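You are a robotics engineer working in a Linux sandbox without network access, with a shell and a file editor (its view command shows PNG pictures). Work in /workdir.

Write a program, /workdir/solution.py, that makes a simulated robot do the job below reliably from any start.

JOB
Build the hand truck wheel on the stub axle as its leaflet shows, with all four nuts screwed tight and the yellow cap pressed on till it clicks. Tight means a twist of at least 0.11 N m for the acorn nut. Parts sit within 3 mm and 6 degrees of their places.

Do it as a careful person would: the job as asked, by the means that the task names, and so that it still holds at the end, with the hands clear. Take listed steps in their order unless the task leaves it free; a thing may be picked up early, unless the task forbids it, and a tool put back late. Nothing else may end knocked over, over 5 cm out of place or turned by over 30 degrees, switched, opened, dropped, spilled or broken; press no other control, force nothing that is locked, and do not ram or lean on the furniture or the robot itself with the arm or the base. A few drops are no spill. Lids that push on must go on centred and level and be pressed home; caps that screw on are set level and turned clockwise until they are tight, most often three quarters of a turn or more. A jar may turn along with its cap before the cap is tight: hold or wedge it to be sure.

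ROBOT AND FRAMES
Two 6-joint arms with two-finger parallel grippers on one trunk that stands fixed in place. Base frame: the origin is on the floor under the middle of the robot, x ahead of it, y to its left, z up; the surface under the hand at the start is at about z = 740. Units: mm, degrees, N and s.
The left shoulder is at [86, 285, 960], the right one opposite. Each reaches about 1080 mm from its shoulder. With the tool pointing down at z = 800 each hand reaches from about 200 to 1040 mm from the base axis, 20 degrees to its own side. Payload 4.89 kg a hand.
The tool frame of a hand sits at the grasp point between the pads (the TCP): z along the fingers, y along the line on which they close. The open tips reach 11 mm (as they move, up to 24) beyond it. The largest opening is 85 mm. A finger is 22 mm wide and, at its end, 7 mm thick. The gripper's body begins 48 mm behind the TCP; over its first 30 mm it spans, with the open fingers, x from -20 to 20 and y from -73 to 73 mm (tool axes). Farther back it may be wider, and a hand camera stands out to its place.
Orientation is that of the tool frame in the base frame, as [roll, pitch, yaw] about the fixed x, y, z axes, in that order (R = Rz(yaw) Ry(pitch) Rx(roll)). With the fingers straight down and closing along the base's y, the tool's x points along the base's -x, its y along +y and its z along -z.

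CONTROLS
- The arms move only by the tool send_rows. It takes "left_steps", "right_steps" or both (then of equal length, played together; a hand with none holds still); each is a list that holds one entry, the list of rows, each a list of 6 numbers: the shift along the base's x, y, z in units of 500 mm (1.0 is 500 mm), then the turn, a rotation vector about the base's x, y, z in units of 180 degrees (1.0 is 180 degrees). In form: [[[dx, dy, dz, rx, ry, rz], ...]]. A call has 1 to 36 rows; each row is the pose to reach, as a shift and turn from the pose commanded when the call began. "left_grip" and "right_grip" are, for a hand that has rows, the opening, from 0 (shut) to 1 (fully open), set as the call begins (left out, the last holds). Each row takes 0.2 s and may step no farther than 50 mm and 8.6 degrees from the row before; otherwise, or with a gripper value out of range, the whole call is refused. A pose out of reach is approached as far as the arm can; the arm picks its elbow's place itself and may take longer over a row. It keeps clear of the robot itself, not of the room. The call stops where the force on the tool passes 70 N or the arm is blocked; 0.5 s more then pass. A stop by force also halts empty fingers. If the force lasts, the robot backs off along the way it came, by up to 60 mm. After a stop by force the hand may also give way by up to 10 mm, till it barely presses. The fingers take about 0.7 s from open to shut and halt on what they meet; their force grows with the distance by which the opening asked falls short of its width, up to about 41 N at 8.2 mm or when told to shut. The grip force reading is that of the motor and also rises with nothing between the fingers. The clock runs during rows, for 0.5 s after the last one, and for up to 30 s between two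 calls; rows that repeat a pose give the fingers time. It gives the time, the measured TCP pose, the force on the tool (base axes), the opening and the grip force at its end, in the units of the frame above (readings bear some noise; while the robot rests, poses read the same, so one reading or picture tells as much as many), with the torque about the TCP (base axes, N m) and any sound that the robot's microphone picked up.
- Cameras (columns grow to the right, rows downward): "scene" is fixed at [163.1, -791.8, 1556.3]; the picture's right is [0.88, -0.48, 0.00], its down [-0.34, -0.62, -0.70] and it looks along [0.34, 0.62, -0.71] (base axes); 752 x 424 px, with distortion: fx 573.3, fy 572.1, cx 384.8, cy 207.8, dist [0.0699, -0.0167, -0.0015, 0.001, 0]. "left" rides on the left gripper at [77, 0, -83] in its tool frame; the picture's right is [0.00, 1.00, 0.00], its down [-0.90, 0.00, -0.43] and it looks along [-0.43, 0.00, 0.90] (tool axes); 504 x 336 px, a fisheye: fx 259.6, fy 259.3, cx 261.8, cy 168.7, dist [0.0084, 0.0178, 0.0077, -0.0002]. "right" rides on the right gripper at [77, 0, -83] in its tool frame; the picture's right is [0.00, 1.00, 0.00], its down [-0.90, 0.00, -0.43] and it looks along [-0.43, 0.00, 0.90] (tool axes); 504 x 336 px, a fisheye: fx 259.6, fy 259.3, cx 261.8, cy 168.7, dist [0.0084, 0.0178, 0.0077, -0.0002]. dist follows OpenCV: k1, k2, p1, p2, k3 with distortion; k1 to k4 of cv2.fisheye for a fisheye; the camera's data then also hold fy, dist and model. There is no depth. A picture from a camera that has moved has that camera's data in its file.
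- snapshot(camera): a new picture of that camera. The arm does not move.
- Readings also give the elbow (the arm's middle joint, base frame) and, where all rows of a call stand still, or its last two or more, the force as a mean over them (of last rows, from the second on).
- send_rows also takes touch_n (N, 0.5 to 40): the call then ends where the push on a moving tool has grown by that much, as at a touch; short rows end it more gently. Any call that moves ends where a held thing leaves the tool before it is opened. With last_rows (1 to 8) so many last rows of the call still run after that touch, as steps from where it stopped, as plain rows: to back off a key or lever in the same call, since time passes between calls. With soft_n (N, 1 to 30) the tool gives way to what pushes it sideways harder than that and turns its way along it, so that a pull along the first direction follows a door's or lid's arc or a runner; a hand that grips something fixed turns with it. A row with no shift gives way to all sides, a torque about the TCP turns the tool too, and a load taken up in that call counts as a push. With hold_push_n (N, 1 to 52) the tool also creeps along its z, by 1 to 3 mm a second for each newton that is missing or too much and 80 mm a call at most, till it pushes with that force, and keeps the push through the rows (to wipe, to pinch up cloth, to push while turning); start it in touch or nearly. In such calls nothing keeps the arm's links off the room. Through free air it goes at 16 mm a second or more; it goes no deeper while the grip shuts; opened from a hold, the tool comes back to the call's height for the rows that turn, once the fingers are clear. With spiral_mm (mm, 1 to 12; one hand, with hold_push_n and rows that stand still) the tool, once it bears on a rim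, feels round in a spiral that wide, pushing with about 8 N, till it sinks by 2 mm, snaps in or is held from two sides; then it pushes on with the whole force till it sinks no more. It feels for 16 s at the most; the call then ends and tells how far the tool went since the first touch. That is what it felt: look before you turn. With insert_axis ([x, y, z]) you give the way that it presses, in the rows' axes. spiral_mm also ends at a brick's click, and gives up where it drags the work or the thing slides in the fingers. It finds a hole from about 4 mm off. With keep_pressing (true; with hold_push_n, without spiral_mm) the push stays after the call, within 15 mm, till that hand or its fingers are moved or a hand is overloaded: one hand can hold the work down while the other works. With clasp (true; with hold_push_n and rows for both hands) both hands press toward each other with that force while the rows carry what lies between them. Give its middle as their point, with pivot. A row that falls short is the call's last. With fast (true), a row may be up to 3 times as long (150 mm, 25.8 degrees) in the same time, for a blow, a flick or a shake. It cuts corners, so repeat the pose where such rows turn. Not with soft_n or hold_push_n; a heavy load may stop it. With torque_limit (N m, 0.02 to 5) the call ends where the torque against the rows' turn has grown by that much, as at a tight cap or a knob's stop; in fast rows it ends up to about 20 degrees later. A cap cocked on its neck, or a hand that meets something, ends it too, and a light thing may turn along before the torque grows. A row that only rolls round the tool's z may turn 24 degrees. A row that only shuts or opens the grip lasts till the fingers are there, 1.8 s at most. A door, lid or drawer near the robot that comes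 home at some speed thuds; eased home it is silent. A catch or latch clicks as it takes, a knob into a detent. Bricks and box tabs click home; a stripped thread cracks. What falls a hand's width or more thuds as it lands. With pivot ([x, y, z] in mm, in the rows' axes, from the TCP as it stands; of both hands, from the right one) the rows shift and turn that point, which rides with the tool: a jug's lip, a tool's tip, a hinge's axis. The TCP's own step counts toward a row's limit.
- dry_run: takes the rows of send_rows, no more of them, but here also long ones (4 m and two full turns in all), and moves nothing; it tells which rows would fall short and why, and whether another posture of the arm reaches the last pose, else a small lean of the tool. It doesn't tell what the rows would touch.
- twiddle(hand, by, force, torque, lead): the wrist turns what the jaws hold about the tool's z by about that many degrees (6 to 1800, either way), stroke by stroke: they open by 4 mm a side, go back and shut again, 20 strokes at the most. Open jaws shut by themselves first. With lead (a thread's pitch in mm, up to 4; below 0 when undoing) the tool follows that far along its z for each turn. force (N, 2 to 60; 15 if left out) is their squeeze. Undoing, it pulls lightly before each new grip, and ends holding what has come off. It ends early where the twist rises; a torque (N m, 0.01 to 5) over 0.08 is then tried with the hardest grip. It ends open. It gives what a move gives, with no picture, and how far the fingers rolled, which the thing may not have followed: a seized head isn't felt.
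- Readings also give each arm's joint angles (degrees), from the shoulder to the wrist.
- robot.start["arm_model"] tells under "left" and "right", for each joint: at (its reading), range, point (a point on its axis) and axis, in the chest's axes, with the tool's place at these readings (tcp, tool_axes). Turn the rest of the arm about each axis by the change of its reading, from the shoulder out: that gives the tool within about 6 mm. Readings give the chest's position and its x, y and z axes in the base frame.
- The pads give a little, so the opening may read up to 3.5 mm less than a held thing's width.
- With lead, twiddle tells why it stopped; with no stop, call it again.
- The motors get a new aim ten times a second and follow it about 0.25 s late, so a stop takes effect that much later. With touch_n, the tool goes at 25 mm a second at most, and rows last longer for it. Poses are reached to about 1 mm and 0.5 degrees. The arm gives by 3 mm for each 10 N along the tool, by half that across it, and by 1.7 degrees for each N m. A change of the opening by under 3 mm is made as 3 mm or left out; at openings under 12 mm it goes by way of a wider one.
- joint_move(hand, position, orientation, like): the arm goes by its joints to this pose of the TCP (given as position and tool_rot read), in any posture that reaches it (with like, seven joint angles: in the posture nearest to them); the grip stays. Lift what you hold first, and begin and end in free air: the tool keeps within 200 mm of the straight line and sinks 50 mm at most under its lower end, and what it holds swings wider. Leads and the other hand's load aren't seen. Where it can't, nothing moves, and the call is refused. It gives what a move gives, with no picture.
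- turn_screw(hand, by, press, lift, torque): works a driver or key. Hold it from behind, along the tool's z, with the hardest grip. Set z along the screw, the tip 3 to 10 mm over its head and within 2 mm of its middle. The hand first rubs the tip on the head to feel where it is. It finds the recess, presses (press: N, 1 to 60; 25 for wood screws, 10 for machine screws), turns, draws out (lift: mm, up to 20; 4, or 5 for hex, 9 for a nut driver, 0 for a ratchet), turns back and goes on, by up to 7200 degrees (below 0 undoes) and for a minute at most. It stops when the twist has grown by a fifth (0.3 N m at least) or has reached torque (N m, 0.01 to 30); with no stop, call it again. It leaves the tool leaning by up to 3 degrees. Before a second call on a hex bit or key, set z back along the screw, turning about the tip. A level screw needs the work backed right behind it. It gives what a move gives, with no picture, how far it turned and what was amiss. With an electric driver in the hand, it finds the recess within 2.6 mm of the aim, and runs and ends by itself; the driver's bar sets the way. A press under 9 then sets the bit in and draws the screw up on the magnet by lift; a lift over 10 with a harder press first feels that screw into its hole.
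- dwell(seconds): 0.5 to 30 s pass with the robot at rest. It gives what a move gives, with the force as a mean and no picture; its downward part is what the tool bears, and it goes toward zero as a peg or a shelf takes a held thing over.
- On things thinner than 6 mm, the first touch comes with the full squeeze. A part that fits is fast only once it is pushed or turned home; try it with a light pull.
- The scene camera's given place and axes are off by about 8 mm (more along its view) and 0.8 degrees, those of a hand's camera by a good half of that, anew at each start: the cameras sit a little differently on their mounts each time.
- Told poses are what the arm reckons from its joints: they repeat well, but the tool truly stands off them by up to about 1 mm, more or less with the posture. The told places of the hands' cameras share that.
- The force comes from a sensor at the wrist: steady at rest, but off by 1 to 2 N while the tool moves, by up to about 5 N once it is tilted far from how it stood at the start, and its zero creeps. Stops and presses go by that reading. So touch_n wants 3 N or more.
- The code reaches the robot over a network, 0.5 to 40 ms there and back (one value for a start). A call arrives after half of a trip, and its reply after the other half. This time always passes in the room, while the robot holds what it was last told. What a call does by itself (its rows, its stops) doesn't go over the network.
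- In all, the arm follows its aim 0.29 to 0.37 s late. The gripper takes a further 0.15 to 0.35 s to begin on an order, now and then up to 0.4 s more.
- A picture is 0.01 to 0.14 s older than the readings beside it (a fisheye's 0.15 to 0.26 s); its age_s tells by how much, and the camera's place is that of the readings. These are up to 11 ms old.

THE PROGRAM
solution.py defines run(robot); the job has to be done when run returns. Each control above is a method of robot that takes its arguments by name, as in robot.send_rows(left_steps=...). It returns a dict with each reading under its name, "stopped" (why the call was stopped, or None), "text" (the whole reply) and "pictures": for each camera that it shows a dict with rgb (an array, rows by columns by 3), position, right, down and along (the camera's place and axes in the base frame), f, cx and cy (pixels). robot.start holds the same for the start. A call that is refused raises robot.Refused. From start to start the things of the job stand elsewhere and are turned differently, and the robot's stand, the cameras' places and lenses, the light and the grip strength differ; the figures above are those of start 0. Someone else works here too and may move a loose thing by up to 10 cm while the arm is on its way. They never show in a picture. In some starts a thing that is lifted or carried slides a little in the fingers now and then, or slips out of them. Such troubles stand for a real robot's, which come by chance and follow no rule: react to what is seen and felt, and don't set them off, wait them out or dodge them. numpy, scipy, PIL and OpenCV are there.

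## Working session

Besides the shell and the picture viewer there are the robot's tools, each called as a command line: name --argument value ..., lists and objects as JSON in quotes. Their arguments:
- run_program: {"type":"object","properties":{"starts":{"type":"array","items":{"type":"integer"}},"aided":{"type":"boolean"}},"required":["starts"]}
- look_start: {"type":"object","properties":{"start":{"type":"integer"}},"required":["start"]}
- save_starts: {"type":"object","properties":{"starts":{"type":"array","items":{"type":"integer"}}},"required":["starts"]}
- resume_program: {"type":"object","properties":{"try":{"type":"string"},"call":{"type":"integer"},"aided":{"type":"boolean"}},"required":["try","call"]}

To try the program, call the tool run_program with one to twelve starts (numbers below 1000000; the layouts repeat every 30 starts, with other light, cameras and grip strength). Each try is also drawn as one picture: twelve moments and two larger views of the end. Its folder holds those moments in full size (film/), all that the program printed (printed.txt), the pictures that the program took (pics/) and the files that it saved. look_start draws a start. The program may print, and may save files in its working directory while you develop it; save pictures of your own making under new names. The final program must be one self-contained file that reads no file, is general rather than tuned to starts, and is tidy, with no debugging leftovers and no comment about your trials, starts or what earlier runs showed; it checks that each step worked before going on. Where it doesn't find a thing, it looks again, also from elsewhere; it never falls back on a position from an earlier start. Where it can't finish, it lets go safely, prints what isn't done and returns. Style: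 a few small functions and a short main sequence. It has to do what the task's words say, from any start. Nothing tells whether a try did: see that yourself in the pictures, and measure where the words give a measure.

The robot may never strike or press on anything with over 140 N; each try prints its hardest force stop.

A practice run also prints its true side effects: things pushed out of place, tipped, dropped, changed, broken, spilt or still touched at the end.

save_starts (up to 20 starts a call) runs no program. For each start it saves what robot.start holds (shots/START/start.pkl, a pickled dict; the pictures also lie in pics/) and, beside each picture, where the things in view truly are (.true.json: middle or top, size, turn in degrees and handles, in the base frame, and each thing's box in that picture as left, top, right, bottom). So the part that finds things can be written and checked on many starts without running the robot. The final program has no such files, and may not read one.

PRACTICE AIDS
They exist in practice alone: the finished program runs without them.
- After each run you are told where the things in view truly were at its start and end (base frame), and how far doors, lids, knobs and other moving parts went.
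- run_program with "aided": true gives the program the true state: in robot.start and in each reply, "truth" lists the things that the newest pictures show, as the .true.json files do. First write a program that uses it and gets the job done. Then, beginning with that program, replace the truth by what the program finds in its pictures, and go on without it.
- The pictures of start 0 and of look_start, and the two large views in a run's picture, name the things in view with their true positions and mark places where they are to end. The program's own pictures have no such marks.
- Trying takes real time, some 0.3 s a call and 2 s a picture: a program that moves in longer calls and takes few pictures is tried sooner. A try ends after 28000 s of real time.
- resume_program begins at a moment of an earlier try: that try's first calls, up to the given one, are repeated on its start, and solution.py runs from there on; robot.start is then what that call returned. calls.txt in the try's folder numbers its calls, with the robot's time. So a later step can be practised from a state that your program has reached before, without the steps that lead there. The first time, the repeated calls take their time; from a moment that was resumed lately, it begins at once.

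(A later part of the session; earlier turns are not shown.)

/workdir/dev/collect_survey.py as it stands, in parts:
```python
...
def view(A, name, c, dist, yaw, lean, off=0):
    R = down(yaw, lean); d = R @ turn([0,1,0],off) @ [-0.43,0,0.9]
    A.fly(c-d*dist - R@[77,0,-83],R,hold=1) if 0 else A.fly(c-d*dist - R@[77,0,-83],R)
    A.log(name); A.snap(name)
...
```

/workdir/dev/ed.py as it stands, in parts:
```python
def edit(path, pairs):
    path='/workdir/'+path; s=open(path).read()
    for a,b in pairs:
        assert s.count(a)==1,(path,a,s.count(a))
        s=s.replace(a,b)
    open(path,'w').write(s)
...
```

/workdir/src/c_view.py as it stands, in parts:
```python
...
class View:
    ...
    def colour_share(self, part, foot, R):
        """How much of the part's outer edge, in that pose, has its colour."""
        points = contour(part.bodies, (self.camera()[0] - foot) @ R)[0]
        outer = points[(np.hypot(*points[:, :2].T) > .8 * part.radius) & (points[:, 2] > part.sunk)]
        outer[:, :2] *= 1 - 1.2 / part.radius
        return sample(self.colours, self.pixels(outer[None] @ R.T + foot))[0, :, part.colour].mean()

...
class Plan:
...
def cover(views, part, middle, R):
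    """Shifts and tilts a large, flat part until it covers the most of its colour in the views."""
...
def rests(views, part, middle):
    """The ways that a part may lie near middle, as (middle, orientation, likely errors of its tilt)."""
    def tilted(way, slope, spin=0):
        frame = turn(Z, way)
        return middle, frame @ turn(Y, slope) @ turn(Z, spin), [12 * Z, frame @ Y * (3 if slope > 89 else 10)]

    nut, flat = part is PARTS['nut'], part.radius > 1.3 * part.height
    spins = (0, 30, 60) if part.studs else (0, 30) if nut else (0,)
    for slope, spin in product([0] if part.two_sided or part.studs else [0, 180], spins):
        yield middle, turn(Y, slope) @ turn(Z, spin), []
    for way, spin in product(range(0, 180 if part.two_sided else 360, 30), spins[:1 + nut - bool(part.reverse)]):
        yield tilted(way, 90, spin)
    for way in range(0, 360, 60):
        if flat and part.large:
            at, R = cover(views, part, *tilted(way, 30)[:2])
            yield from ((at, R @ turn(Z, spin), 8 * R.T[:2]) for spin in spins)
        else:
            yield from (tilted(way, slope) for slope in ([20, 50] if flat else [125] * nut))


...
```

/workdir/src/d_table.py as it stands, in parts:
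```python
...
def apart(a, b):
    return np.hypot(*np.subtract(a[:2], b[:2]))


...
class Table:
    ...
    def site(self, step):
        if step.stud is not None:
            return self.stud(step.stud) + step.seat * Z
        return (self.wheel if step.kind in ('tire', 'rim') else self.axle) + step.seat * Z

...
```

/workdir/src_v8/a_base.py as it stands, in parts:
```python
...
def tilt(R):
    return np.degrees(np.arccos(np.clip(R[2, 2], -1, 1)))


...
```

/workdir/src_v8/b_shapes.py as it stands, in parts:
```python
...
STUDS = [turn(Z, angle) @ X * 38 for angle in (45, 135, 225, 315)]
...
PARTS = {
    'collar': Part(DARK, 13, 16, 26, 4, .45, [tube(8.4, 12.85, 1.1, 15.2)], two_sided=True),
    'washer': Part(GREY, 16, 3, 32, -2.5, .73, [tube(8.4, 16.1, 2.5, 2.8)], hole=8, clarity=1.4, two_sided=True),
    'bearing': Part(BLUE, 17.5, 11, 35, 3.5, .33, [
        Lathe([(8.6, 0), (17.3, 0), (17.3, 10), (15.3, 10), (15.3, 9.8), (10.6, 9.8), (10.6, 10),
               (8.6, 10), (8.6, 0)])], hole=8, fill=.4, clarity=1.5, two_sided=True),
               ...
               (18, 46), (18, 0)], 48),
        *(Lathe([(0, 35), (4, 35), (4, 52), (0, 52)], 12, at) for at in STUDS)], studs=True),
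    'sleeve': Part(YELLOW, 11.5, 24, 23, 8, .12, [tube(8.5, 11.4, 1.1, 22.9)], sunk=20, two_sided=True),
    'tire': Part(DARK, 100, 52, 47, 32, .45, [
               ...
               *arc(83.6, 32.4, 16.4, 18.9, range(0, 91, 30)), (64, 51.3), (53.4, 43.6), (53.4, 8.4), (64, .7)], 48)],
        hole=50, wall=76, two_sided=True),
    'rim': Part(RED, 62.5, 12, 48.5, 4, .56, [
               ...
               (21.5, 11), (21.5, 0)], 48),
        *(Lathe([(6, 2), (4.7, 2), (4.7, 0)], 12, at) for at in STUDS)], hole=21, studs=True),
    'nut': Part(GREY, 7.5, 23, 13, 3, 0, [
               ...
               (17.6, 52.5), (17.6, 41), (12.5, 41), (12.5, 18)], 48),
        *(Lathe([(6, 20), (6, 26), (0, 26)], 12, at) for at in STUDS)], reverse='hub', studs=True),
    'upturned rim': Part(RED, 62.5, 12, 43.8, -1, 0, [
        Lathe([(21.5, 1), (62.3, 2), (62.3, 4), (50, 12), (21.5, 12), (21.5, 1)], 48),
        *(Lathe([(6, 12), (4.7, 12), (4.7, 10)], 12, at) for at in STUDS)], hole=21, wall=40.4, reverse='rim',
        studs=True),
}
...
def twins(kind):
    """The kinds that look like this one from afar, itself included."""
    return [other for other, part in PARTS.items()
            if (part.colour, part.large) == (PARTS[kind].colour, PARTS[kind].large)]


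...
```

```bash
cd /workdir; cat src/f_cell.py
```

```text
# ---------------------------------------------------------------- finding and fetching parts

def grip_at(kind, foot, frame, lean, height, shift=0., floor=TABLE - 1.2, width=None, **traits):
    """(tool point, tool, hold) for fingers that close along the frame's y and lean from its z, the
    low corner of their tips at a height over the foot and not under the floor."""
    part, tool = PARTS[kind], frame @ down(0, lean)
    width = width or part.width
    ahead = 8 * np.sign(lean) if kind == 'washer' else np.clip(lean / 6, -5, 5)
    tip = foot + frame @ [ahead + shift, part.wall, height + 11 * abs(np.sin(np.radians(lean)))]
    tip[2] = max(tip[2], floor + 11 * abs(tool[2, 0]))
    at = tip - tool[:, 2] * tip_reach(width)
    return at, tool, Hold(kind, width, (foot - at) @ tool, tool.T @ frame, **traits)


def slants(cramped):
    """The leans and shifts of the fingers that are worth trying."""
    return [*product((0, -15, 15, -30, 30), (0, -5, 5) if cramped else (0,)), (-45, 0), (-60, -2)]


def hooks(foot):
    """Ways to set one finger into a washer's hole."""
    for frame, lean in product((turn(Z, spin) for spin in range(0, 360, 15)), (-30, -45, -60)):
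        beside = foot + frame @ Y * (HOOK / 2 + 3.5)
        yield 40, *grip_at('washer', beside, frame, lean, 0, 2, width=8, leeway=1, hook=True)


def grips(kind, foot, R, cramped):
    """Ways to grip a part as (detour, tool point, tool, hold); no detour means straight along its axis."""
    part, floor = PARTS[kind], lowest(PARTS[kind], foot, R)
    flat = kind == 'washer' and tilt(R) < 30 and floor < TABLE + 9      # leaning fingers would ride over it
    if flat:
        yield from hooks(foot)
    if tilt(R) < 60:
        spins = range(0, 360, 90 if part.studs else 60 if kind == 'nut' else 15)
        if tilt(R) > 8 and not part.studs:
            spins = heading(R[2]), heading(R[2]) + 180
        for spin, (lean, shift) in product(spins, [(0, 0)] if flat else slants(cramped)):
            height = min(part.tips, 1.5) if lean and not part.large else part.tips
            yield abs(lean) / 2 + abs(shift), *grip_at(
                kind, foot, R @ turn(Z, spin), lean, height, shift, leeway=max(.6 * part.height - height, 0),
                play=(-8 if kind == 'tire' else -4, 2.5))
    elif tilt(R) < 110:     # from its side it is stood up
        ends = [(foot, R), (foot + R[:, 2] * part.height, R @ turn(X, 180))][:1 + part.two_sided]
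        for (end, frame), lean in product(ends, (-65, -55)):
            yield 1, *grip_at(kind, end, frame @ turn(Z, heading(frame[2])), lean, 2.5, floor=floor + 1.5, feel=2.5)
    elif tilt(R) > 160 and not part.large:      # from its head it is first laid on its side
        for frame in (turn(Z, yaw) @ turn(Y, -90) for yaw in range(0, 360, 30)):
            side = foot + R[:, 2] * part.height / 2 - frame[:, 2] * part.radius
            yield 1, *grip_at(kind, side, frame, -65, 2.5, floor=floor + 1.5, feel=2.5, play=(-4, 5.5), leeway=5,
                              next_grip=(0, 25))
    if 60 <= tilt(R) <= 160 or cramped and tilt(R) > 8:
        yield from rough_grips(kind, foot, R, cramped)


def rough_grips(kind, foot, R, cramped):
    """Grips that only serve to take the part as it lies to where there is more room."""
    part = PARTS[kind]
    middle, floor = foot + R[:, 2] * part.height / 2, lowest(part, foot, R)
    for spin, (lean, shift) in product(range(0, 360, 30 if cramped else 90), slants(cramped)):
        frame = turn(Z, heading(-R[:, 2]) + spin)
        along = abs(frame[:, 1] @ R[:, 2])
        width = along * part.height + abs(1 - along ** 2) ** .5 * part.width
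        yield 60 + 30 * along + 20 * (spin % 90 > 0) + abs(shift), *grip_at(
            kind, np.array([*middle[:2], floor]), frame, lean, 4.5, shift, width=width, next_grip=(-spin, 25),
            feel=5.5, leeway=1.4 * (middle[2] - floor) - 4, play=(.7 * min(part.width, part.height) - width, 5.5))


def approach(at, tool, widths, posts):
    """How far the hand has to rise to stay clear of the posts as it shuts, and from where it comes in."""
    hand = np.vstack([hand_spheres(at, tool, width) for width in widths])
    beside, over, under = gaps(hand, posts)
    rise = -over[(beside < 1) & (under <= 0)].min(initial=0)
    if not np.any((beside < 3) & (under > 0)):
        return rise, 25 * Z
    blocked = any(room(hand + as_spheres(rise * Z - back * tool[:, 2]), posts) < 0 for back in (5, 20, 35))
    return np.inf if blocked else rise, -70 * tool[:, 2]


def cheapest(options):
    """The options whose first item, the cost, is finite, the cheapest first."""
    return sorted((option for option in options if option[0] < np.inf), key=lambda option: option[0])


class Cell:
    """The two arms at the table; one works while the other rests."""

    def __init__(self, robot):
        self.arms = self.right, self.left = Arm(robot, 'right'), Arm(robot, 'left')
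        self.busy, self.table = self.right, None
        self.last, self.lost = None, False      # the part that last left the hand; whether it has to be looked for
        self.setbacks, self.random = 0, np.random.default_rng(0)
        self.misses = []        # where grips have failed since the last one that worked
        self.troubles = Trouble, robot.Refused

    def go(self, arm, at, tool, grip=None, hover=0 * Z):
        around = (self.table.posts(), self.table.floor()) if self.table else ()
        for other in self.arms:
            if other is not arm and np.linalg.norm(other.at - other.rest) > 20:
                other.travel(other.rest, down(), *around)
        self.busy = arm
        arm.travel(at, tool, *around, grip=grip, hover=hover)

    def effort(self, arm, at, tool, gap, posts, least_room=-8):
        """What speaks against a pose. After setbacks chance has a say, so that other poses get tried."""
        if not arm.reaches(at, tool):
            return np.inf
        spheres = arm.spheres(at, tool, gap)
        free, over_table = room(spheres, posts), spheres[:, 2] - spheres[:, 3] - TABLE
        if free < least_room or np.any(over_table < np.where(spheres[:, 3], 8, -2)):
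            return np.inf
        return (180 - tilt(tool) + 5 * max(15 - free, 0) + 15 * (arm is not self.busy)
                + abs(arm.roll(at, tool) - arm.roll(arm.at, arm.tool)) / 20
                + self.random.uniform(0, 10 * min(self.setbacks, 4)))

    def find_stand(self):
        for at in ([540, -130, 1060], [620, -330, 1060], [620, 100, 1060]):
            self.go(self.right, np.array(at, float), down(), 85)
            plan = Plan([self.right.look()], np.array([650, at[1], TABLE + 8]), (250, 330))
            plate = cv2.blur(plan.colours[..., BLUE], (int(140 / plan.CELL) + 1, int(100 / plan.CELL) + 1))
            if plate.max() > .6:
                return plan.points[plate > plate.max() - .02].mean(0) - 8 * Z
        raise Trouble('the stub axle is not in sight')

    def calibrate(self, arm, doubt):
        """Fits the stand and the camera's mount to views from all round; returns the axle's foot."""
        aim, views, poses = self.table.axle + 8 * Z, [], []
        for yaw in range(-160, 180, 60):
            tools = [down(yaw, lean) for lean in (0, 20, -20)]
            options = [(aim - tool @ [-30, 0, 142], tool) for tool in tools]
            poses += cheapest((self.effort(arm, *pose, 85, self.table.posts()), *pose) for pose in options)[:1]
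        for _, at, tool in sorted(poses, key=lambda pose: arm.roll(*pose[1:])):
            with suppress(Unreachable):
                self.go(arm, at, tool, 85)
                views.append(arm.look())
        arm.mount[:] = 0
        freedom = np.diag([doubt, doubt, 0, 0, 0, 1, 4, 4, 4, .5, .5, .5])
        foot, _, _, sharpness = fit(views, STAND, self.table.axle, np.eye(3), freedom, (20, 12, 8, 5, 3, 3, 2, 2))
        if sharpness < 1.35:
            raise Trouble('the stub axle does not show clearly')
        return foot

    def overview(self):
        views, lanes = [], [(self.left, 330), (self.right, -330), (self.right, 0)]
        for (arm, dy), (dx, lean) in product(lanes, [(-72, -12), (90, 10)]):
            shift = self.random.uniform(-40, 40) * (self.setbacks > 0)
            with suppress(Unreachable):
                self.go(arm, self.table.axle + [dx, dy + shift, 300], down(shift / 2, lean), 85)
                views.append(arm.look())
        return views

    def list_things(self, views):
        for large in (True, False):
            self.table.note(views, self.table.axle, self.table.REACH, large)

    def survey(self):
        """Finds the axle, the leaflet and the parts."""
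        table = self.table = Table(self.find_stand())
        views = self.overview()
        table.find_leaflet(views[-1])
        table.axle = table.wheel = self.calibrate(self.right, 6)
        self.calibrate(self.left, .5)
        table.find_leaflet(views[-1])
        self.list_things(views)
        table.rests = [Post(*thing.at[:2], 25, TABLE + 14) for thing in table.things if thing.kind == 'washer']
        return True

    def look_at(self, point, distance):
        """Two views of the point, a quarter turn apart."""
        options, posts = [], self.table.posts()

        def cost_of(arm, at, tool):
            sight = as_spheres(np.linspace(point, at + tool @ CAMERA, 16)[1:], 3)
            return self.effort(arm, at, tool, 85, posts, 3) + 100 * (room(sight, posts[posts[:, 2] > 30]) < 0)

        for arm, yaw, lean, extra in product(self.arms, range(0, 360, 45), (0, -20, 20, -40, 40), (0, 50, 100)):
            tool = down(yaw, lean)
            at = point - (distance + extra) * tool[:, 2]
            cost = cost_of(arm, at, tool) + 40 * (arm is self.left) + extra
            options += [(cost + cost_of(arm, at, tool @ turn(Z, quarter)), arm, at, tool, quarter)
                        for quarter in (90, -90) if cost < np.inf and abs(arm.roll(at, tool) + quarter) < arm.ROLL]
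        for _, arm, at, tool, quarter in cheapest(options):
            sweep = [hand_spheres(at, tool @ turn(Z, angle), 85) for angle in np.linspace(0, quarter, 10)]
            with suppress(Unreachable):
                if room(np.vstack(sweep), posts) > 3:
                    self.go(arm, at, tool, 85)
                    first = arm.look()
                    arm.spin(quarter)
                    return [first, arm.look()]
        raise Trouble('there is no room to look at a part')

    def examine(self, thing, kind):
        """Looks closely at a listed thing and its neighbours; returns it if it is of this kind or a twin."""
        part = PARTS[kind]
        views = self.look_at(thing.at, 62 + .9 * part.radius)
        self.table.things.remove(thing)
        if part.large:
            self.table.note(views, thing.at, 160, True)
        self.table.note(views, thing.at, 120, False)
        guesses = [guess for twin in twins(kind)
                   for guess in self.table.spots(views, twin, thing.at, 25 + part.radius / 3, .1)[:2]]
        near = [guess.kind for guess in guesses if np.linalg.norm(guess.at - thing.at) < 10]
        guesses += [Thing(form, thing.at) for form in forms(kind) if form not in near]
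        if result := recognise(views, guesses, self.table.admits, self.setbacks):
            kind, foot, R = result
            found = Thing(kind, foot + R[:, 2] * PARTS[kind].height / 2, pose=(foot, R))
            if not self.table.is_fixed(found):
                self.table.add(found)
                return found

    def search(self, kind, point):
        """Lists what may be this kind of part round the point and below, on the table or on top of something."""
        views = self.look_at(np.array([*point[:2], min(point[2], TABLE + 40)]), 150)
        self.table.note(views, point, 200, PARTS[kind].large)
        known = [thing.at for thing in self.table.things if thing.kind in twins(kind)]
        self.table.things += [spot for spot in self.table.spots(views, kind, point, 130)
                              if spot.at[2] < point[2] + 40 and all(apart(spot.at, at) > 20 for at in known)][:3]

    def search_all(self, kind):
        """Lists anew what is on the table, on the wheel and under it."""
        self.misses = []
        self.list_things(self.overview())
        under = [turn(Z, angle + 35 * self.setbacks) @ [85, 0, 8] for angle in range(0, 360, 90)]
        for offset in [*under, 100 * Z] if HUB in self.table.mounted and self.setbacks else []:
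            with suppress(Trouble):
                self.search(kind, self.table.axle + offset)

    def look_for_lost(self):
        if self.lost:
            self.lost = False
            self.search(self.last.kind, self.last.at)

    def doubt(self, thing, kind):
        """What speaks against looking at the thing for this kind; other colours count after setbacks only."""
        if thing.kind in twins(kind):
            in_the_way = np.interp(apart(thing.at, self.table.axle), [60, 110, WHEEL_ROOM, 200], [1.2, .3, .3, 0])
            unlike = (thing.kind not in forms(kind)) * (1 if thing.pose else .3)
            return apart(thing.at, self.busy.at) / 2000 + unlike - in_the_way - min(thing.strength, .75)
        alike = PARTS[thing.kind].large == PARTS[kind].large
        return self.random.uniform(1, 2) - thing.strength if alike and self.setbacks > 1 else np.inf

    def hopeful(self):
        """The listed things but those that the fingers have missed again and again."""
        return [thing for thing in self.table.things if sum(apart(thing.at, at) < 20 for at in self.misses) < 4]

    def find(self, kind):
        """A loose part of this kind, with its pose."""
        self.look_for_lost()
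        tried = [self.table.site(step) + PARTS[step.kind].height / 2 * Z for step in self.table.mounted
                 if step.kind in twins(kind)]
        for _ in range(8):
            likely = cheapest((self.doubt(thing, kind), thing) for thing in self.hopeful()
                              if all(np.linalg.norm(thing.at - at) > 20 for at in tried))
            if not likely:
                break
            tried.append(likely[0][1].at)
            found = self.examine(likely[0][1], kind)
            if found and found.kind in forms(kind):
                return found
        self.search_all(kind)
        raise Trouble(f'no {kind} found')

    def places(self, arm, hold, near):
        """Tool poses that set the held part on a free spot where the right hand gets at it well."""
        part, posts, (next_yaw, next_lean) = PARTS[hold.kind], self.table.posts(), hold.next_grip
        spots = [spot for spot in self.table.free_spots(part, near) if 380 < apart(spot, self.right.base) < 840]
        for first in range(0, len(spots), 12):
            options = []
            for spot, yaw in product(spots[first:first + 12], range(0, 360, 30)):
                at, tool = hold.tool_pose(spot, turn(Z, yaw))
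                if (cost := self.effort(arm, at + 5 * Z, tool, hold.width + 14, posts, 8)) < np.inf:
                    again = grip_at(hold.kind, spot, turn(Z, yaw + next_yaw), next_lean, max(part.tips, 2))
                    cost += self.effort(self.right, *again[:2], part.width + 40, posts)
                    options.append((cost + apart(spot, near) / 10, at, tool))
            yield from (option[1:] for option in cheapest(options)[:4])

    def reach_for(self, thing, aside):
        """Brings an open hand to the best grip: (arm, where it hovers, hold, whether that hold serves for mounting)."""
        table, part, options = self.table, PARTS[thing.kind], []
        posts, wheel = table.posts(without=thing), np.array(table.wheel_posts())
        cramped = not part.large and (self.setbacks > 1 or apart(thing.at, table.axle) < 130)
        spares = (19, 11, 6) if cramped else (19, 11)
        for (detour, at, tool, hold), spare in product(grips(thing.kind, *thing.pose, cramped), spares):
            opening = hold.width + spare + 6 * bool(part.wall)
            rise, hover = approach(at, tool, (opening, hold.width), wheel)
            for arm in self.arms if rise < hold.leeway + 1 else ():
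                ready = arm is self.right and not detour and not aside and rise < 3
                cost = self.effort(arm, at + rise * Z, tool, opening, posts) + 50 * (not ready) + detour - spare
                options.append((cost + 12 * rise, arm, at, rise, tool, hold, opening, hover, ready))
        for _, arm, at, rise, tool, hold, opening, hover, ready in cheapest(options)[:30]:
            if ready or next(self.places(arm, hold, thing.at), None):
                with suppress(Unreachable):
                    self.go(arm, at + rise * Z, tool, opening, hover)
                    hold.foot, hold.feel = hold.foot - rise * tool[2], max(hold.feel, min(rise, 5))
                    return arm, hover, hold, ready
        raise Trouble(f'there is no way to grip the {thing.kind}')

    def take(self, thing, aside=False):
        """Picks the thing up. True if the right hand now holds it ready to be mounted; otherwise it
        has been put on a free spot, upright if that could be done."""
        thing.strength, reverse = 0., PARTS[thing.kind].reverse
        self.misses.append(thing.at)
        arm, hover, hold, ready = self.reach_for(thing, aside or reverse)
        if hold.hook:
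            thing.at, thing.strength = thing.at + arm.drag(hover), 1.
            return False
        arm.close_on(hold, hover)
        self.table.things.remove(thing)
        self.misses, self.table.heap = [], []
        if not ready:
            self.put_down(self.hand_over(arm, reverse) if reverse else arm)
        return ready

    def hand_over(self, giver, kind):
        """Turns the held part over by passing it to the other hand; returns that arm."""
        taker, held, part = self.arms[giver is self.right], giver.hold, PARTS[kind]
        self.go(giver, *giver.offering)
        at, tool = giver.measured()
        foot, R = at + tool @ (held.foot + held.R[:, 2] * part.height), tool @ held.R @ turn(X, 180)
        at, tool, hold = min((grip_at(kind, foot, R @ turn(Z, quarter), 0, part.tips, feel=3) for quarter in QUARTERS),
                             key=lambda grip: abs(taker.roll(*grip[:2])))
        taker.travel(at, tool, self.table.posts(), grip=hold.width + 19, hover=-50 * tool[:, 2])
        taker.close_on(hold, -50 * tool[:, 2])
        self.busy, taker.way_out, giver.hold = taker, [], None
        giver.way_out = [(giver.at - 70 * giver.tool[:, 2], giver.tool)]
        giver.grip(held.width + 19)
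        return taker

    def put_down(self, arm):
        """Sets the held part on the nearest free spot; it goes down gently, in case something is there now."""
        height, taken = self.table.floor() - TABLE, []
        for at, tool in self.places(arm, arm.hold, arm.at):
            if all(apart(at, spot) > 120 for spot in taken):
                with suppress(Unreachable):
                    self.go(arm, at, tool, hover=height * Z)
                    if arm.lower(height - 10, 7) > height - 14:
                        return self.let_go(arm, 12)
                    taken.append(at)
        raise Trouble(f'there is no room for the {arm.hold.kind}')

    def let_go(self, arm, depth):
        """Lowers what the hand holds until it rests, and opens the fingers."""
        arm.lower(depth, 4)
        hold, arm.hold, part = arm.hold, None, PARTS[arm.hold.kind]
        arm.grip(hold.width + 14)
        self.last = Thing(hold.kind, arm.at + arm.tool @ (hold.foot + hold.R[:, 2] * part.height / 2))
        self.table.add(self.last)

    def recover(self, trouble):
        """Empties the hand after a setback."""
        print(trouble.args[0])
        self.setbacks, arm = self.setbacks + 1, self.busy
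        if isinstance(trouble, Dropped):
            self.last, self.lost = trouble.args[1], True
            self.table.beware_of(self.last)
            arm.grip(PARTS[self.last.kind].width + 10)
        try:
            if arm.hold and self.setbacks % 4:
                self.put_down(arm)
            elif arm.hold:
                self.let_go(arm, 170)
        except self.troubles as further:
            self.recover(further)

    def persist(self, action, *arguments, attempts=30):
        """Repeats the action until it reports success; False if it never does."""
        self.setbacks = 0
        for _ in range(attempts):
            try:
                if action(*arguments):
                    return True
            except self.troubles as trouble:
                self.recover(trouble)
        return False
```

```bash
cd /workdir; cat src/g_job.py; cat dev/x_big.py dev/build.py
```

```text
# ---------------------------------------------------------------- building the wheel

def make_room(cell):
    """Moves off one small part that the wheel would hide; True once none is left."""
    cell.look_for_lost()
    for thing in sorted(cell.hopeful(), key=lambda thing: -thing.strength):
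        if thing.kind in ('nut', 'washer', 'cap') and 50 < apart(thing.at, cell.table.axle) < WHEEL_ROOM:
            if (found := cell.examine(thing, thing.kind)) and found.kind != 'sleeve':
                cell.take(found, aside=True)
            return False
    return True


def check_seat(view, hold, at, tool):
    """Corrects the hold by a picture, for the part may have slid or tipped in the fingers."""
    part, results = PARTS[hold.kind], []
    doubt = errors((.4, .3, 1.5), (1.5 if part.wall else .5, 2, 3 * part.studs), tool)
    for slide in range(0, min(int(part.height - part.tips), 13), 4):
        foot, R, _, sharpness = fit([view], part.bodies, at + tool @ (hold.foot + slide * Z), tool @ hold.R, doubt)
        results.append((sharpness - slide / 80, foot, R))
    _, foot, R = max(results, key=lambda result: result[0])
    hold.foot, hold.R = (foot - at) @ tool, tool.T @ R


def aim(cell, step):
    """Holds the part over its site, checks in a picture how it sits in the fingers and lines it up."""
    arm, table, hold = cell.right, cell.table, cell.right.hold

    def pose(quarter):
        over = np.array([*table.site(step)[:2], TABLE + AXLE_HEIGHT + 15])
        return hold.tool_pose(over, turn(Z, table.wheel_yaw + quarter))

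    quarter = min(QUARTERS, key=lambda q: cell.effort(arm, *pose(q), hold.width, table.posts()))
    cell.go(arm, *pose(quarter))
    view = arm.look()
    check_seat(view, hold, *arm.measured())
    if step.stud is not None and not table.find_wheel(view):
        raise Trouble('the studs do not show clearly')
    arm.move([pose(quarter)])


def foot_height(arm):
    at, tool = arm.measured()
    return (at + tool @ arm.hold.foot)[2] - TABLE


def slip_on(arm, step):
    """Lowers the held part onto the axle or stud as far as it or the fingers go."""
    def sink():
        arm.lower(foot_height(arm) - goal + (4 if step.drive else 1.5), 7, [foot_height(arm) - step.entry])

    def stuck():
        return foot_height(arm) > (goal + step.entry) / 2

    goal = max(step.seat + step.drive, step.ledge - arm.hold.foot[2] + tip_reach(arm.hold.width))
    over, arm.heard = arm.at - (foot_height(arm) - step.entry) * Z, ''
    sink()
    if step.kind == 'tire':     # held by one side, it would cock in a spiral
        for shift in arc(0, 0, 1.6, 1.6, range(0, 600, 100)):
            if stuck():
                arm.move([(over + [*shift, 0], arm.tool)])
                sink()
    elif stuck():
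        arm.play([(arm.at, arm.tool)], hold_push_n=10, spiral_mm=4)
    if stuck() or step.kind == 'nut' and foot_height(arm) < goal - 3:
        raise Trouble(f'the {step.kind} does not go on')


def press_home(arm):
    arm.lower(9, 19)
    if 'snap' not in arm.heard and 'click' not in arm.heard:
        raise Trouble('the cap did not click')


def tighten(arm, idle):
    """Nudges the nut on until the twist over idle is ample or forces the fingers apart, then eases off.
    True if the nut is tight."""
    twists, most, gap = [], 0., arm.read('finger_gap')
    for nudge in range(14):
        arm.spin(2.5)
        twists.append(arm.read('wrist_torque')[2] - idle)
        most, forced = max(most, sum(twists[-3:]) / 3), arm.read('finger_gap') > gap + 1
        if most > AMPLE or forced or nudge > 2 and most < .04 or arm.roll(arm.at, arm.tool) > arm.ROLL + 3:
            break
    for _ in range(4):
        if arm.read('wrist_torque')[2] - idle > .06:
            arm.spin(-2.5)
    return most > (TIGHT if forced else AMPLE)


def screw_down(arm, table, step):
    """Turns the nut in the fingers clockwise, stroke by stroke, until it is down and tight."""
    at, thread = table.site(step) + (11.5 + tip_reach(13)) * Z, step.drive / PITCH * 360
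    idle = []
    while table.turned < 2 * thread:
        arm.grip(21)
        arm.move([(at, arm.tool)])
        arm.spin(-60 * ((arm.roll(arm.at, arm.tool) + arm.ROLL) // 60))
        idle.append(arm.read('wrist_torque')[2])
        start = arm.roll(arm.at, arm.tool)
        if abs(arm.grip(0) - PARTS['nut'].width) > 3:
            raise Trouble('the nut is not between the fingers')
        stroke = 60 * ((arm.ROLL - start) // 60)
        quick = np.clip(thread - 300 - table.turned, 0, stroke)
        free = ((not quick or arm.spin(quick, torque_limit=.08))
                and (quick == stroke or arm.spin(stroke - quick, 6, torque_limit=.06)))
        tight = not free and tighten(arm, np.mean(idle[-5:]))
        table.turned += arm.roll(arm.at, arm.tool) - start
        if tight and table.turned < thread - 300:
            raise Trouble('the nut binds before it is down')
        if tight:
            return
    raise Trouble('the nut does not get tight')


def look_down(cell, step):
    arm, table, part = cell.right, cell.table, PARTS[step.kind]
    height = max(TABLE + step.seat + part.height + 45 + .7 * part.radius, TABLE + AXLE_HEIGHT + 30)
    at, tools = np.array([*table.site(step)[:2], height]), [down(table.wheel_yaw + yaw) for yaw in QUARTERS]
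    cell.go(arm, at, min(tools, key=lambda tool: cell.effort(arm, at, tool, 85, table.posts())), 85)
    return arm.look()


def height_over_seat(cell, step, colour):
    """Looks how high the part is on its site; infinite if it is not there or shows less of its colour."""
    view, table, part = look_down(cell, step), cell.table, PARTS[step.kind]
    if HUB in table.mounted:
        table.find_wheel(view, step.stud)
    site, doubt = table.site(step), errors((.7, .7, 2 + step.drive / 3), (1.5, 1.5, 4 * part.studs))
    foot, R, _, sharpness = fit([view], part.bodies, site, turn(Z, table.wheel_yaw), doubt)
    there = sharpness > .9 and view.colour_share(part, foot, R) >= colour and apart(foot, site) < 4 and tilt(R) < 7
    return foot[2] - site[2] if there else np.inf


def lower_to_site(cell, step, height, opening, touch):
    """Lowers the finger tips to a height over the part's seat; False if they meet something before."""
    arm, table = cell.right, cell.table
    poses = [grip_at(step.kind, table.site(step), turn(Z, table.wheel_yaw + yaw), 0, height)[:2] for yaw in QUARTERS]
    cell.go(arm, *min(poses, key=lambda pose: abs(arm.roll(*pose))), opening, hover=25 * Z)
    return arm.lower(25, touch) > 21


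def is_on(cell, step, colour=0.):
    """Whether the part is on its site. One that hangs just over its seat is pushed down first."""
    part, height = PARTS[step.kind], height_over_seat(cell, step, colour)
    if 3.5 < height < 15 and not step.drive and not part.wall:
        lower_to_site(cell, step, part.height - 8, max(part.width - 10, 20), 10)
        height = height_over_seat(cell, step, colour)
    return -6 < height < 6 + step.drive


def grip_on_site(cell, step):
    """Grips a part that is on its site but not driven home; False if the fingers miss it."""
    arm, part = cell.right, PARTS[step.kind]
    if lower_to_site(cell, step, step.drive + part.tips, part.width + 12, 6) and abs(arm.grip(0) - part.width) < 2.5:
        return True
    arm.grip(part.width + 12)
    return False


def has_fallen_on(cell, step):
    """Whether a part that was lost is on its site; if it has yet to be driven home, it is gripped there."""
    part = PARTS[step.kind]
    if step.drive:
        return is_on(cell, step, part.shows) and grip_on_site(cell, step)
    near = cell.last and apart(cell.last.at, cell.table.site(step)) < max(25, part.radius)
    return near and is_on(cell, step, part.shows)


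def mount(cell, step):
    """One attempt at a step; True if the part is on."""
    arm, table = cell.right, cell.table
    if not (cell.setbacks and has_fallen_on(cell, step)):
        if not cell.take(cell.find(step.kind)):
            return False
        table.turned = 0.
        aim(cell, step)
        slip_on(arm, step)
    arm.hold, cell.last, cell.lost = None, Thing(step.kind, table.site(step)), True
    try:
        if step.kind == 'cap':
            press_home(arm)
        elif step.kind == 'nut':
            screw_down(arm, table, step)
    finally:
        arm.grip(PARTS[step.kind].width + 9)
    if not step.drive and not is_on(cell, step):
        raise Trouble(f'the {step.kind} is not in its place')
    table.mounted.append(step)
    cell.last, cell.lost, table.turned, table.heap = None, False, 0., []
    return True


def straighten(cell):
    """Turns the wheel by its rim towards the way that it stands in the leaflet; True once it does."""
    if not cell.table.find_wheel(look_down(cell, RIM)):
        raise Trouble('the wheel does not show clearly')
    off = (cell.table.wheel_yaw + 45) % 90 - 45
    if abs(off) > 2 and grip_on_site(cell, RIM):
        cell.right.spin(off, 4, torque_limit=.3)
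        cell.right.grip(PARTS['rim'].width + 9)
        cell.table.wheel_yaw -= off
    return abs(off) <= 2


def withdraw(cell):
    for arm in cell.arms:
        cell.persist(lambda: cell.go(arm, arm.rest, down()) or True, attempts=2)


def run(robot):
    cell, steps = Cell(robot), list(STEPS)
    if cell.persist(cell.survey, attempts=3):
        while steps:
            if steps[0].kind in ('hub', 'tire'):
                cell.persist(make_room, cell)
            if not cell.persist(mount, cell, steps[0]):
                break
            steps.pop(0)
    if not steps:
        cell.persist(straighten, cell, attempts=4)
    withdraw(cell)
    print('Not done: ' + ', '.join(step.kind for step in steps) if steps else 'The wheel is built.')


# dev only: lets go of a large part near the wheel
_rng, _move, _dropped, _cell = None, Arm.move, {}, []
_init = Cell.__init__
def init(cell, robot): _init(cell, robot); _cell.append(cell)
Cell.__init__ = init
CHANCE = dict(hub=.5, tire=1, rim=.6)
def move(arm, poses, **o):
    global _rng
    if _rng is None: _rng = np.random.default_rng(int(abs(arm.robot.start['pictures']['scene']['rgb'].sum())) + Spy.n)
    tb = _cell[0].table
    who = [f.name for f in traceback.extract_stack()]
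    if not (arm.hold and who[-2] == 'travel' and 'aim' in who and len(poses) > 4 and arm.hold.kind in CHANCE and arm.hold.kind not in _dropped):
        return _move(arm, poses, **o)
    kind = arm.hold.kind; _dropped[kind] = 1
    near = [i for i, (p, R) in enumerate(poses[:-1]) if i > 1 and 15 < apart(p + R @ arm.hold.foot, tb.axle) < PARTS[kind].radius + 55]
    if not near or _rng.random() > CHANCE[kind]: return _move(arm, poses, **o)
    k = int(_rng.choice(near)) + 1
    _move(arm, poses[:k], **o)
    hold, arm.hold = arm.hold, None
    arm.play([(arm.at, arm.tool)], grip=85)
    lost = Thing(kind, arm.at + arm.tool @ hold.foot)
    arm.robot.robot.dwell(seconds=1); Spy.n += 1
    r = arm.robot.robot.snapshot(camera='scene'); Spy.n += 1; Spy.looks.append(dict(n=Spy.n, who=['scene'], side='scene'))
    ts = [(np.round(t['centre'] - tb.axle).tolist(), t['tilt']) for t in r.get('truth') or [] if KIND.get(t['name'].split()[-1]) == kind]
    say('DROP', kind, lost.at - tb.axle, ts)
    raise Dropped(f'DROP {kind} r{apart(lost.at, tb.axle):.0f} -> {ts}', lost)
Arm.move = move
_print, _seen = print, {}
def print(*a):
    m = str(a[0]); _seen[m] = _seen.get(m, 0) + 1
    if _seen[m] <= 2: _print(*a)
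    else: say('!!!', *a)
# build.py [final] [resume RUN CALL] [stop N] [extra FILE]
import sys,glob,pickle,base64
a=sys.argv[1:]
s=''.join(open(f).read() for f in sorted(glob.glob('/workdir/src/[a-y]_*.py')))
if 'final' not in a:
    f=open('/workdir/dev/footer.py').read()
    if 'resume' in a:
        i=a.index('resume'); st=pickle.load(open(a[i+1]+'/states.pkl','rb'))[int(a[i+2])]
        f=f.replace('RESUME = None','RESUME = '+repr(base64.b64encode(pickle.dumps(st))))
    if 'stop' in a: f=f.replace('STOP = 99','STOP = '+a[a.index('stop')+1])
    if 'extra' in a: f+=open(a[a.index('extra')+1]).read()
    s+=f
open('/workdir/solution.py','w').write(s); compile(s,'s','exec'); print(len(s.split('\n')),'lines')
```

```bash
cd /workdir; cp -r src src_v9pre; cat dev/ed.py; python3 - <<'E'
import sys; sys.path.insert(0,'dev')
from ed import *
edit('src/g_job.py',[("""    there = sharpness > .9 and view.colour_share(part, foot, R) >= colour and apart(foot, site) < 4 and tilt(R) < 7
    return foot[2] - site[2] if there else np.inf""",
"""    shows = sharpness > (part.clarity if part.large else .9) and view.colour_share(part, foot, R) >= colour
    return foot[2] - site[2] if shows and apart(foot, site) < 4 and tilt(R) < 7 else np.inf""")])
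edit('src/f_cell.py',[("""                 if step.kind in twins(kind)]
        for _ in range(8):""","""                 if step.kind in twins(kind) and not PARTS[kind].large]
        for _ in range(8):""")])
edit('src/c_view.py',[("""        if flat and part.large:
            at, R = cover(views, part, *tilted(way, 30)[:2])
""","""        if part.large:
            at, R = cover(views, part, *tilted(way, 30)[:2]) if flat else tilted(way, 20)[:2]
""")])
edit('src/b_shapes.py',[("""for at in STUDS)], studs=True),
    'sleeve'""","""for at in STUDS)], clarity=1.25, studs=True),
    'sleeve'"""),
("hole=50, wall=76, two_sided=True)","hole=50, wall=76, clarity=1.25, two_sided=True)"),
("for at in STUDS)], hole=21, studs=True),","for at in STUDS)], hole=21, clarity=1.25, studs=True),"),
("""for at in STUDS)], reverse='hub', studs=True),""","""for at in STUDS)], clarity=1.25, reverse='hub', studs=True),"""),
("""hole=21, wall=40.4, reverse='rim',
        studs=True),""","""hole=21, wall=40.4, clarity=1.25,
        reverse='rim', studs=True),""")])
E
awk 'length>120{print FILENAME": "FNR}' src/*.py; cat dev/footer.py
```

```text
def edit(path, pairs):
    path='/workdir/'+path; s=open(path).read()
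    for a,b in pairs:
        assert s.count(a)==1,(path,a,s.count(a))
        s=s.replace(a,b)
    open(path,'w').write(s)
def between(path,a,b,new):
    path='/workdir/'+path; s=open(path).read(); assert s.count(a)==1,(a,s.count(a)); i=s.index(a); j=s.index(b,i+1) if b else len(s)
    open(path,'w').write(s[:i]+new+s[j:])


# ================================================================ dev only
import pickle, time, sys, traceback, base64
np.set_printoptions(suppress=True, precision=2, linewidth=250)
RESUME = None
KIND = {'plate': 'rim', **{k: k for k in PARTS}}
def say(*a):
    with open('log.txt', 'a') as f: f.write(' '.join(map(str, a)) + '\n')
def print(*a): say('!!!', *a); sys.stdout.write(f'[{Spy.t:.0f}] ' + ' '.join(map(str, a)) + '\n')
class Spy:
    t, n, truth, looks, states = 0, 0, None, [], {}
    def __init__(s, robot): s.robot, s.start, s.Refused = robot, robot.start, robot.Refused
    def send_rows(s, **k):
        r = s.robot.send_rows(**k); Spy.n += 1; Spy.t = r['t']; side = 'right' if 'right_steps' in k else 'left'
        g = lambda n: np.array(r[f'{side}_{n}'])
        who = [f.name for f in traceback.extract_stack()[-5:-1] if f.name not in ('play', 'move', 'wrapped')]
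        o = {a.replace(side + '_', ''): (round(b * 85) if 'grip' in a else b) for a, b in k.items() if 'steps' not in a and b is not False}
        extra = [l for l in r['text'].split('\n') if 'reach' in l or 'spiral' in l or 'felt' in l or ('hold_push_n' in k and ':' not in l)]
        say(f"  {Spy.n} t{r['t']:.0f} {side[0]} {'.'.join(who[-2:])} {len(k[side + '_steps'][0])} {o or ''} p{g('position')} F{g('contact_force')} Tz{g('wrist_torque')[2]} gap{g('finger_gap')} q{np.delete(g('joint angles'), 2).round().astype(int).tolist()}",
            (r['stopped'] or '')[:75], r.get('heard') or '', extra or '')
        if 'spiral_mm' in k: say('   SPIRAL', r['text'].split('\n')[-3:])
        return r
    def dry_run(s, **k):
        r = s.robot.dry_run(**k); Spy.n += 1
        if 'every row is in reach' not in r['text']: say(f'  {Spy.n} DRY', r['text'][:260].replace('\n', ' '))
        return r
    def snapshot(s, **k):
        r = s.robot.snapshot(**k); Spy.n += 1; Spy.truth = r.get('truth'); return r
def true_of(kind, at):
    ts = [t for t in Spy.truth or [] if KIND.get(t['name'].split()[-1]) == kind]
    return min(ts, key=lambda t: np.linalg.norm(t['centre'] - at)) if ts else None
def versus(kind, foot, R):
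    c = foot + R[:, 2] * PARTS[kind].height / 2; t = true_of(kind, c)
    return f"{kind} c{c} tilt {tilt(R):.1f} yaw {heading(R[:, 0]):.1f} dir {heading(-R[:, 2]):.0f}" + (f" | err {c - t['centre']} true tilt {t['tilt']} yaw {t['yaw']}" if t else '')
_look = Arm.look
def look(arm):
    v = _look(arm); who = [f.name for f in traceback.extract_stack()[-4:-1]]
    v.n = Spy.n; Spy.looks.append(dict(n=Spy.n, who=who, side=arm.side, pose=arm.measured(), gap=arm.read('finger_gap'), mount=arm.mount.copy(), truth=Spy.truth,
                                       picture={k: x for k, x in v.picture.items() if k != 'rgb'}))
    pickle.dump(Spy.looks, open('looks.pkl', 'wb')); return v
Arm.look = look
_fit = fit
def fit(views, bodies, foot, R, *a):
    r = _fit(views, bodies, foot, R, *a); who = sys._getframe(1).f_code.co_name
    if who == 'check_seat': return r
    if who == 'match' and len(a[-1]) == 3 and a[-1][0] == 6: pass
    elif who != 'measure':
        kind = next((k for k, p in PARTS.items() if p.bodies is bodies), None)
        say(f' FIT {who} #{views[-1].n} moved {r[0] - foot} turned {turn_between(R, r[1])} len {r[2]:.0f} sharp {r[3]:.2f}', versus(kind, *r[:2]) if kind else (r[0], round(heading(r[1][:, 0]), 1), views[0].mount if bodies is STAND else (t := true_of('hub', r[0])) and (t['centre'], t['yaw'] % 90)))
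    return r
fit.__name__ = 'fit'
_cs = check_seat
def check_seat(view, hold, at, tool):
    f0, R0 = at + tool @ hold.foot, tool @ hold.R; _cs(view, hold, at, tool); f, R = at + tool @ hold.foot, tool @ hold.R
    say(f' FIT aim #{view.n} moved {f - f0} turned {turn_between(R0, R)} len 0 sharp 0', versus(hold.kind, f, R))
_tighten = tighten
def tighten(*a):
    r = _tighten(*a); say(f' TWIST {r:.3f} idle {a[1]:.3f}'); return r
_fw = Table.find_wheel
def find_wheel(tb, view, *a):
    r = _fw(tb, view, *a); t = true_of('hub', tb.wheel); say(f' WHEEL #{view.n} {r} {tb.wheel} yaw {tb.wheel_yaw:.1f}', t and (t['centre'], (t['yaw'] + 45) % 90 - 45)); return r
Table.find_wheel = find_wheel
_measure = measure
def measure(views, kind, *a):
    rs = list(_measure(views, kind, *a)); r = max(rs, key=lambda r: r[0], default=None)
    if r: say(f' MEASURE #{views[-1].n} merit {r[0]:.1f} clarity {r[1]:.2f}', versus(*r[2:]))
    return rs
_examine = Cell.examine
def examine(cell, thing, kind):
    say(f'EXAMINE {thing.kind} {thing.at} {thing.strength:.2f} for {kind}'); return _examine(cell, thing, kind)
Cell.examine = examine
_take = Cell.take
def take(cell, thing, aside=False):
    say(f'TAKE {thing.kind} {thing.at} aside={aside}'); return _take(cell, thing, aside)
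Cell.take = take
_screw = screw_down
def screw_down(*a):
    _screw(*a); say('SCREWED', a[1].turned)
_persist = Cell.persist
def persist(cell, action, *a, **k):
    tb = cell.table
    if tb:
        say(f'==== {action.__name__} {a[1:]} call {Spy.n} t{Spy.t:.0f}', ' '.join(f'{t.kind}{t.at[:2].round()}{t.strength:.2f}' for t in tb.things))
        Spy.states[Spy.n] = dict(axle=tb.axle, wheel=tb.wheel, wheel_yaw=tb.wheel_yaw, leaflet=[*map(tuple, tb.leaflet)], rests=[*map(tuple, tb.rests)], done=len(tb.mounted),
            things=[(t.kind, t.at, t.strength) for t in tb.things], arms=[(x.mount.copy(), x.at, x.tool) for x in cell.arms], busy=cell.busy.side, n=Spy.n)
        pickle.dump(Spy.states, open('states.pkl', 'wb'))
    if RESUME and action.__name__ == 'survey':
        s = pickle.loads(base64.b64decode(RESUME)); tb = cell.table = Table(s['axle']); Spy.n = s['n']
        tb.wheel, tb.wheel_yaw, tb.leaflet, tb.rests, tb.mounted = s['wheel'], s['wheel_yaw'], [Post(*p) for p in s['leaflet']], [Post(*p) for p in s['rests']], STEPS[:s['done']]
        tb.things = [Thing(*t) for t in s['things']]; cell.busy = getattr(cell, s['busy'])
        for x, (m, at, tool) in zip(cell.arms, s['arms']): x.mount[:], x.at, x.tool = m, at, tool
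        return True
    if action.__name__ == 'mount' and a[1] in tb.mounted: return True
    if action.__name__ == 'make_room' and RESUME and len(tb.mounted) > 6: return True
    if action.__name__ == 'mount' and STEPS.index(a[1]) >= STOP: return False
    return _persist(cell, action, *a, **k)
Cell.persist = persist
STOP = 99
_run = run
def run(robot):
    try: _run(Spy(robot))
    except Exception: say(traceback.format_exc()); print('CRASH', traceback.format_exc().split('\n')[-2][:200])
```

```bash
cd /workdir; python3 dev/build.py stop 8 extra dev/x_big.py; (timeout 560 python3 dev/t_big2.py 2 2>&1 | tail -15)
```

```text
1682 lines
0 20_49:375 tire t5 seen1.0 |  1.1s
0 20_49:395 tire t5 seen1.0 |  1.1s
0 22_63:378 hub t4 seen1.0 |  8.6s
0 26_75:1075 rim t13 seen1.0 | upt m25 c1.23 d4 t5 | upt m21 c1.11 d4 t5 | rim m19 c0.92 d10 t11 8.2s
0 42_69:206 hub t5 seen1.0 |  9.6s
0 42_70:334 rim t6 seen1.0 | rim m24 c0.96 d9 t0 | rim m22 c0.94 d10 t0 | upt m22 c1.06 d11 t0 9.5s
0 42_74:161 hub t6 seen1.0 | hub m23 c1.07 d19 t17 | hub m23 c1.07 d18 t15 | hub m23 c1.06 d19 t16 7.9s
0 42_75:165 hub t4 seen1.0 |  8.4s
62 70
```

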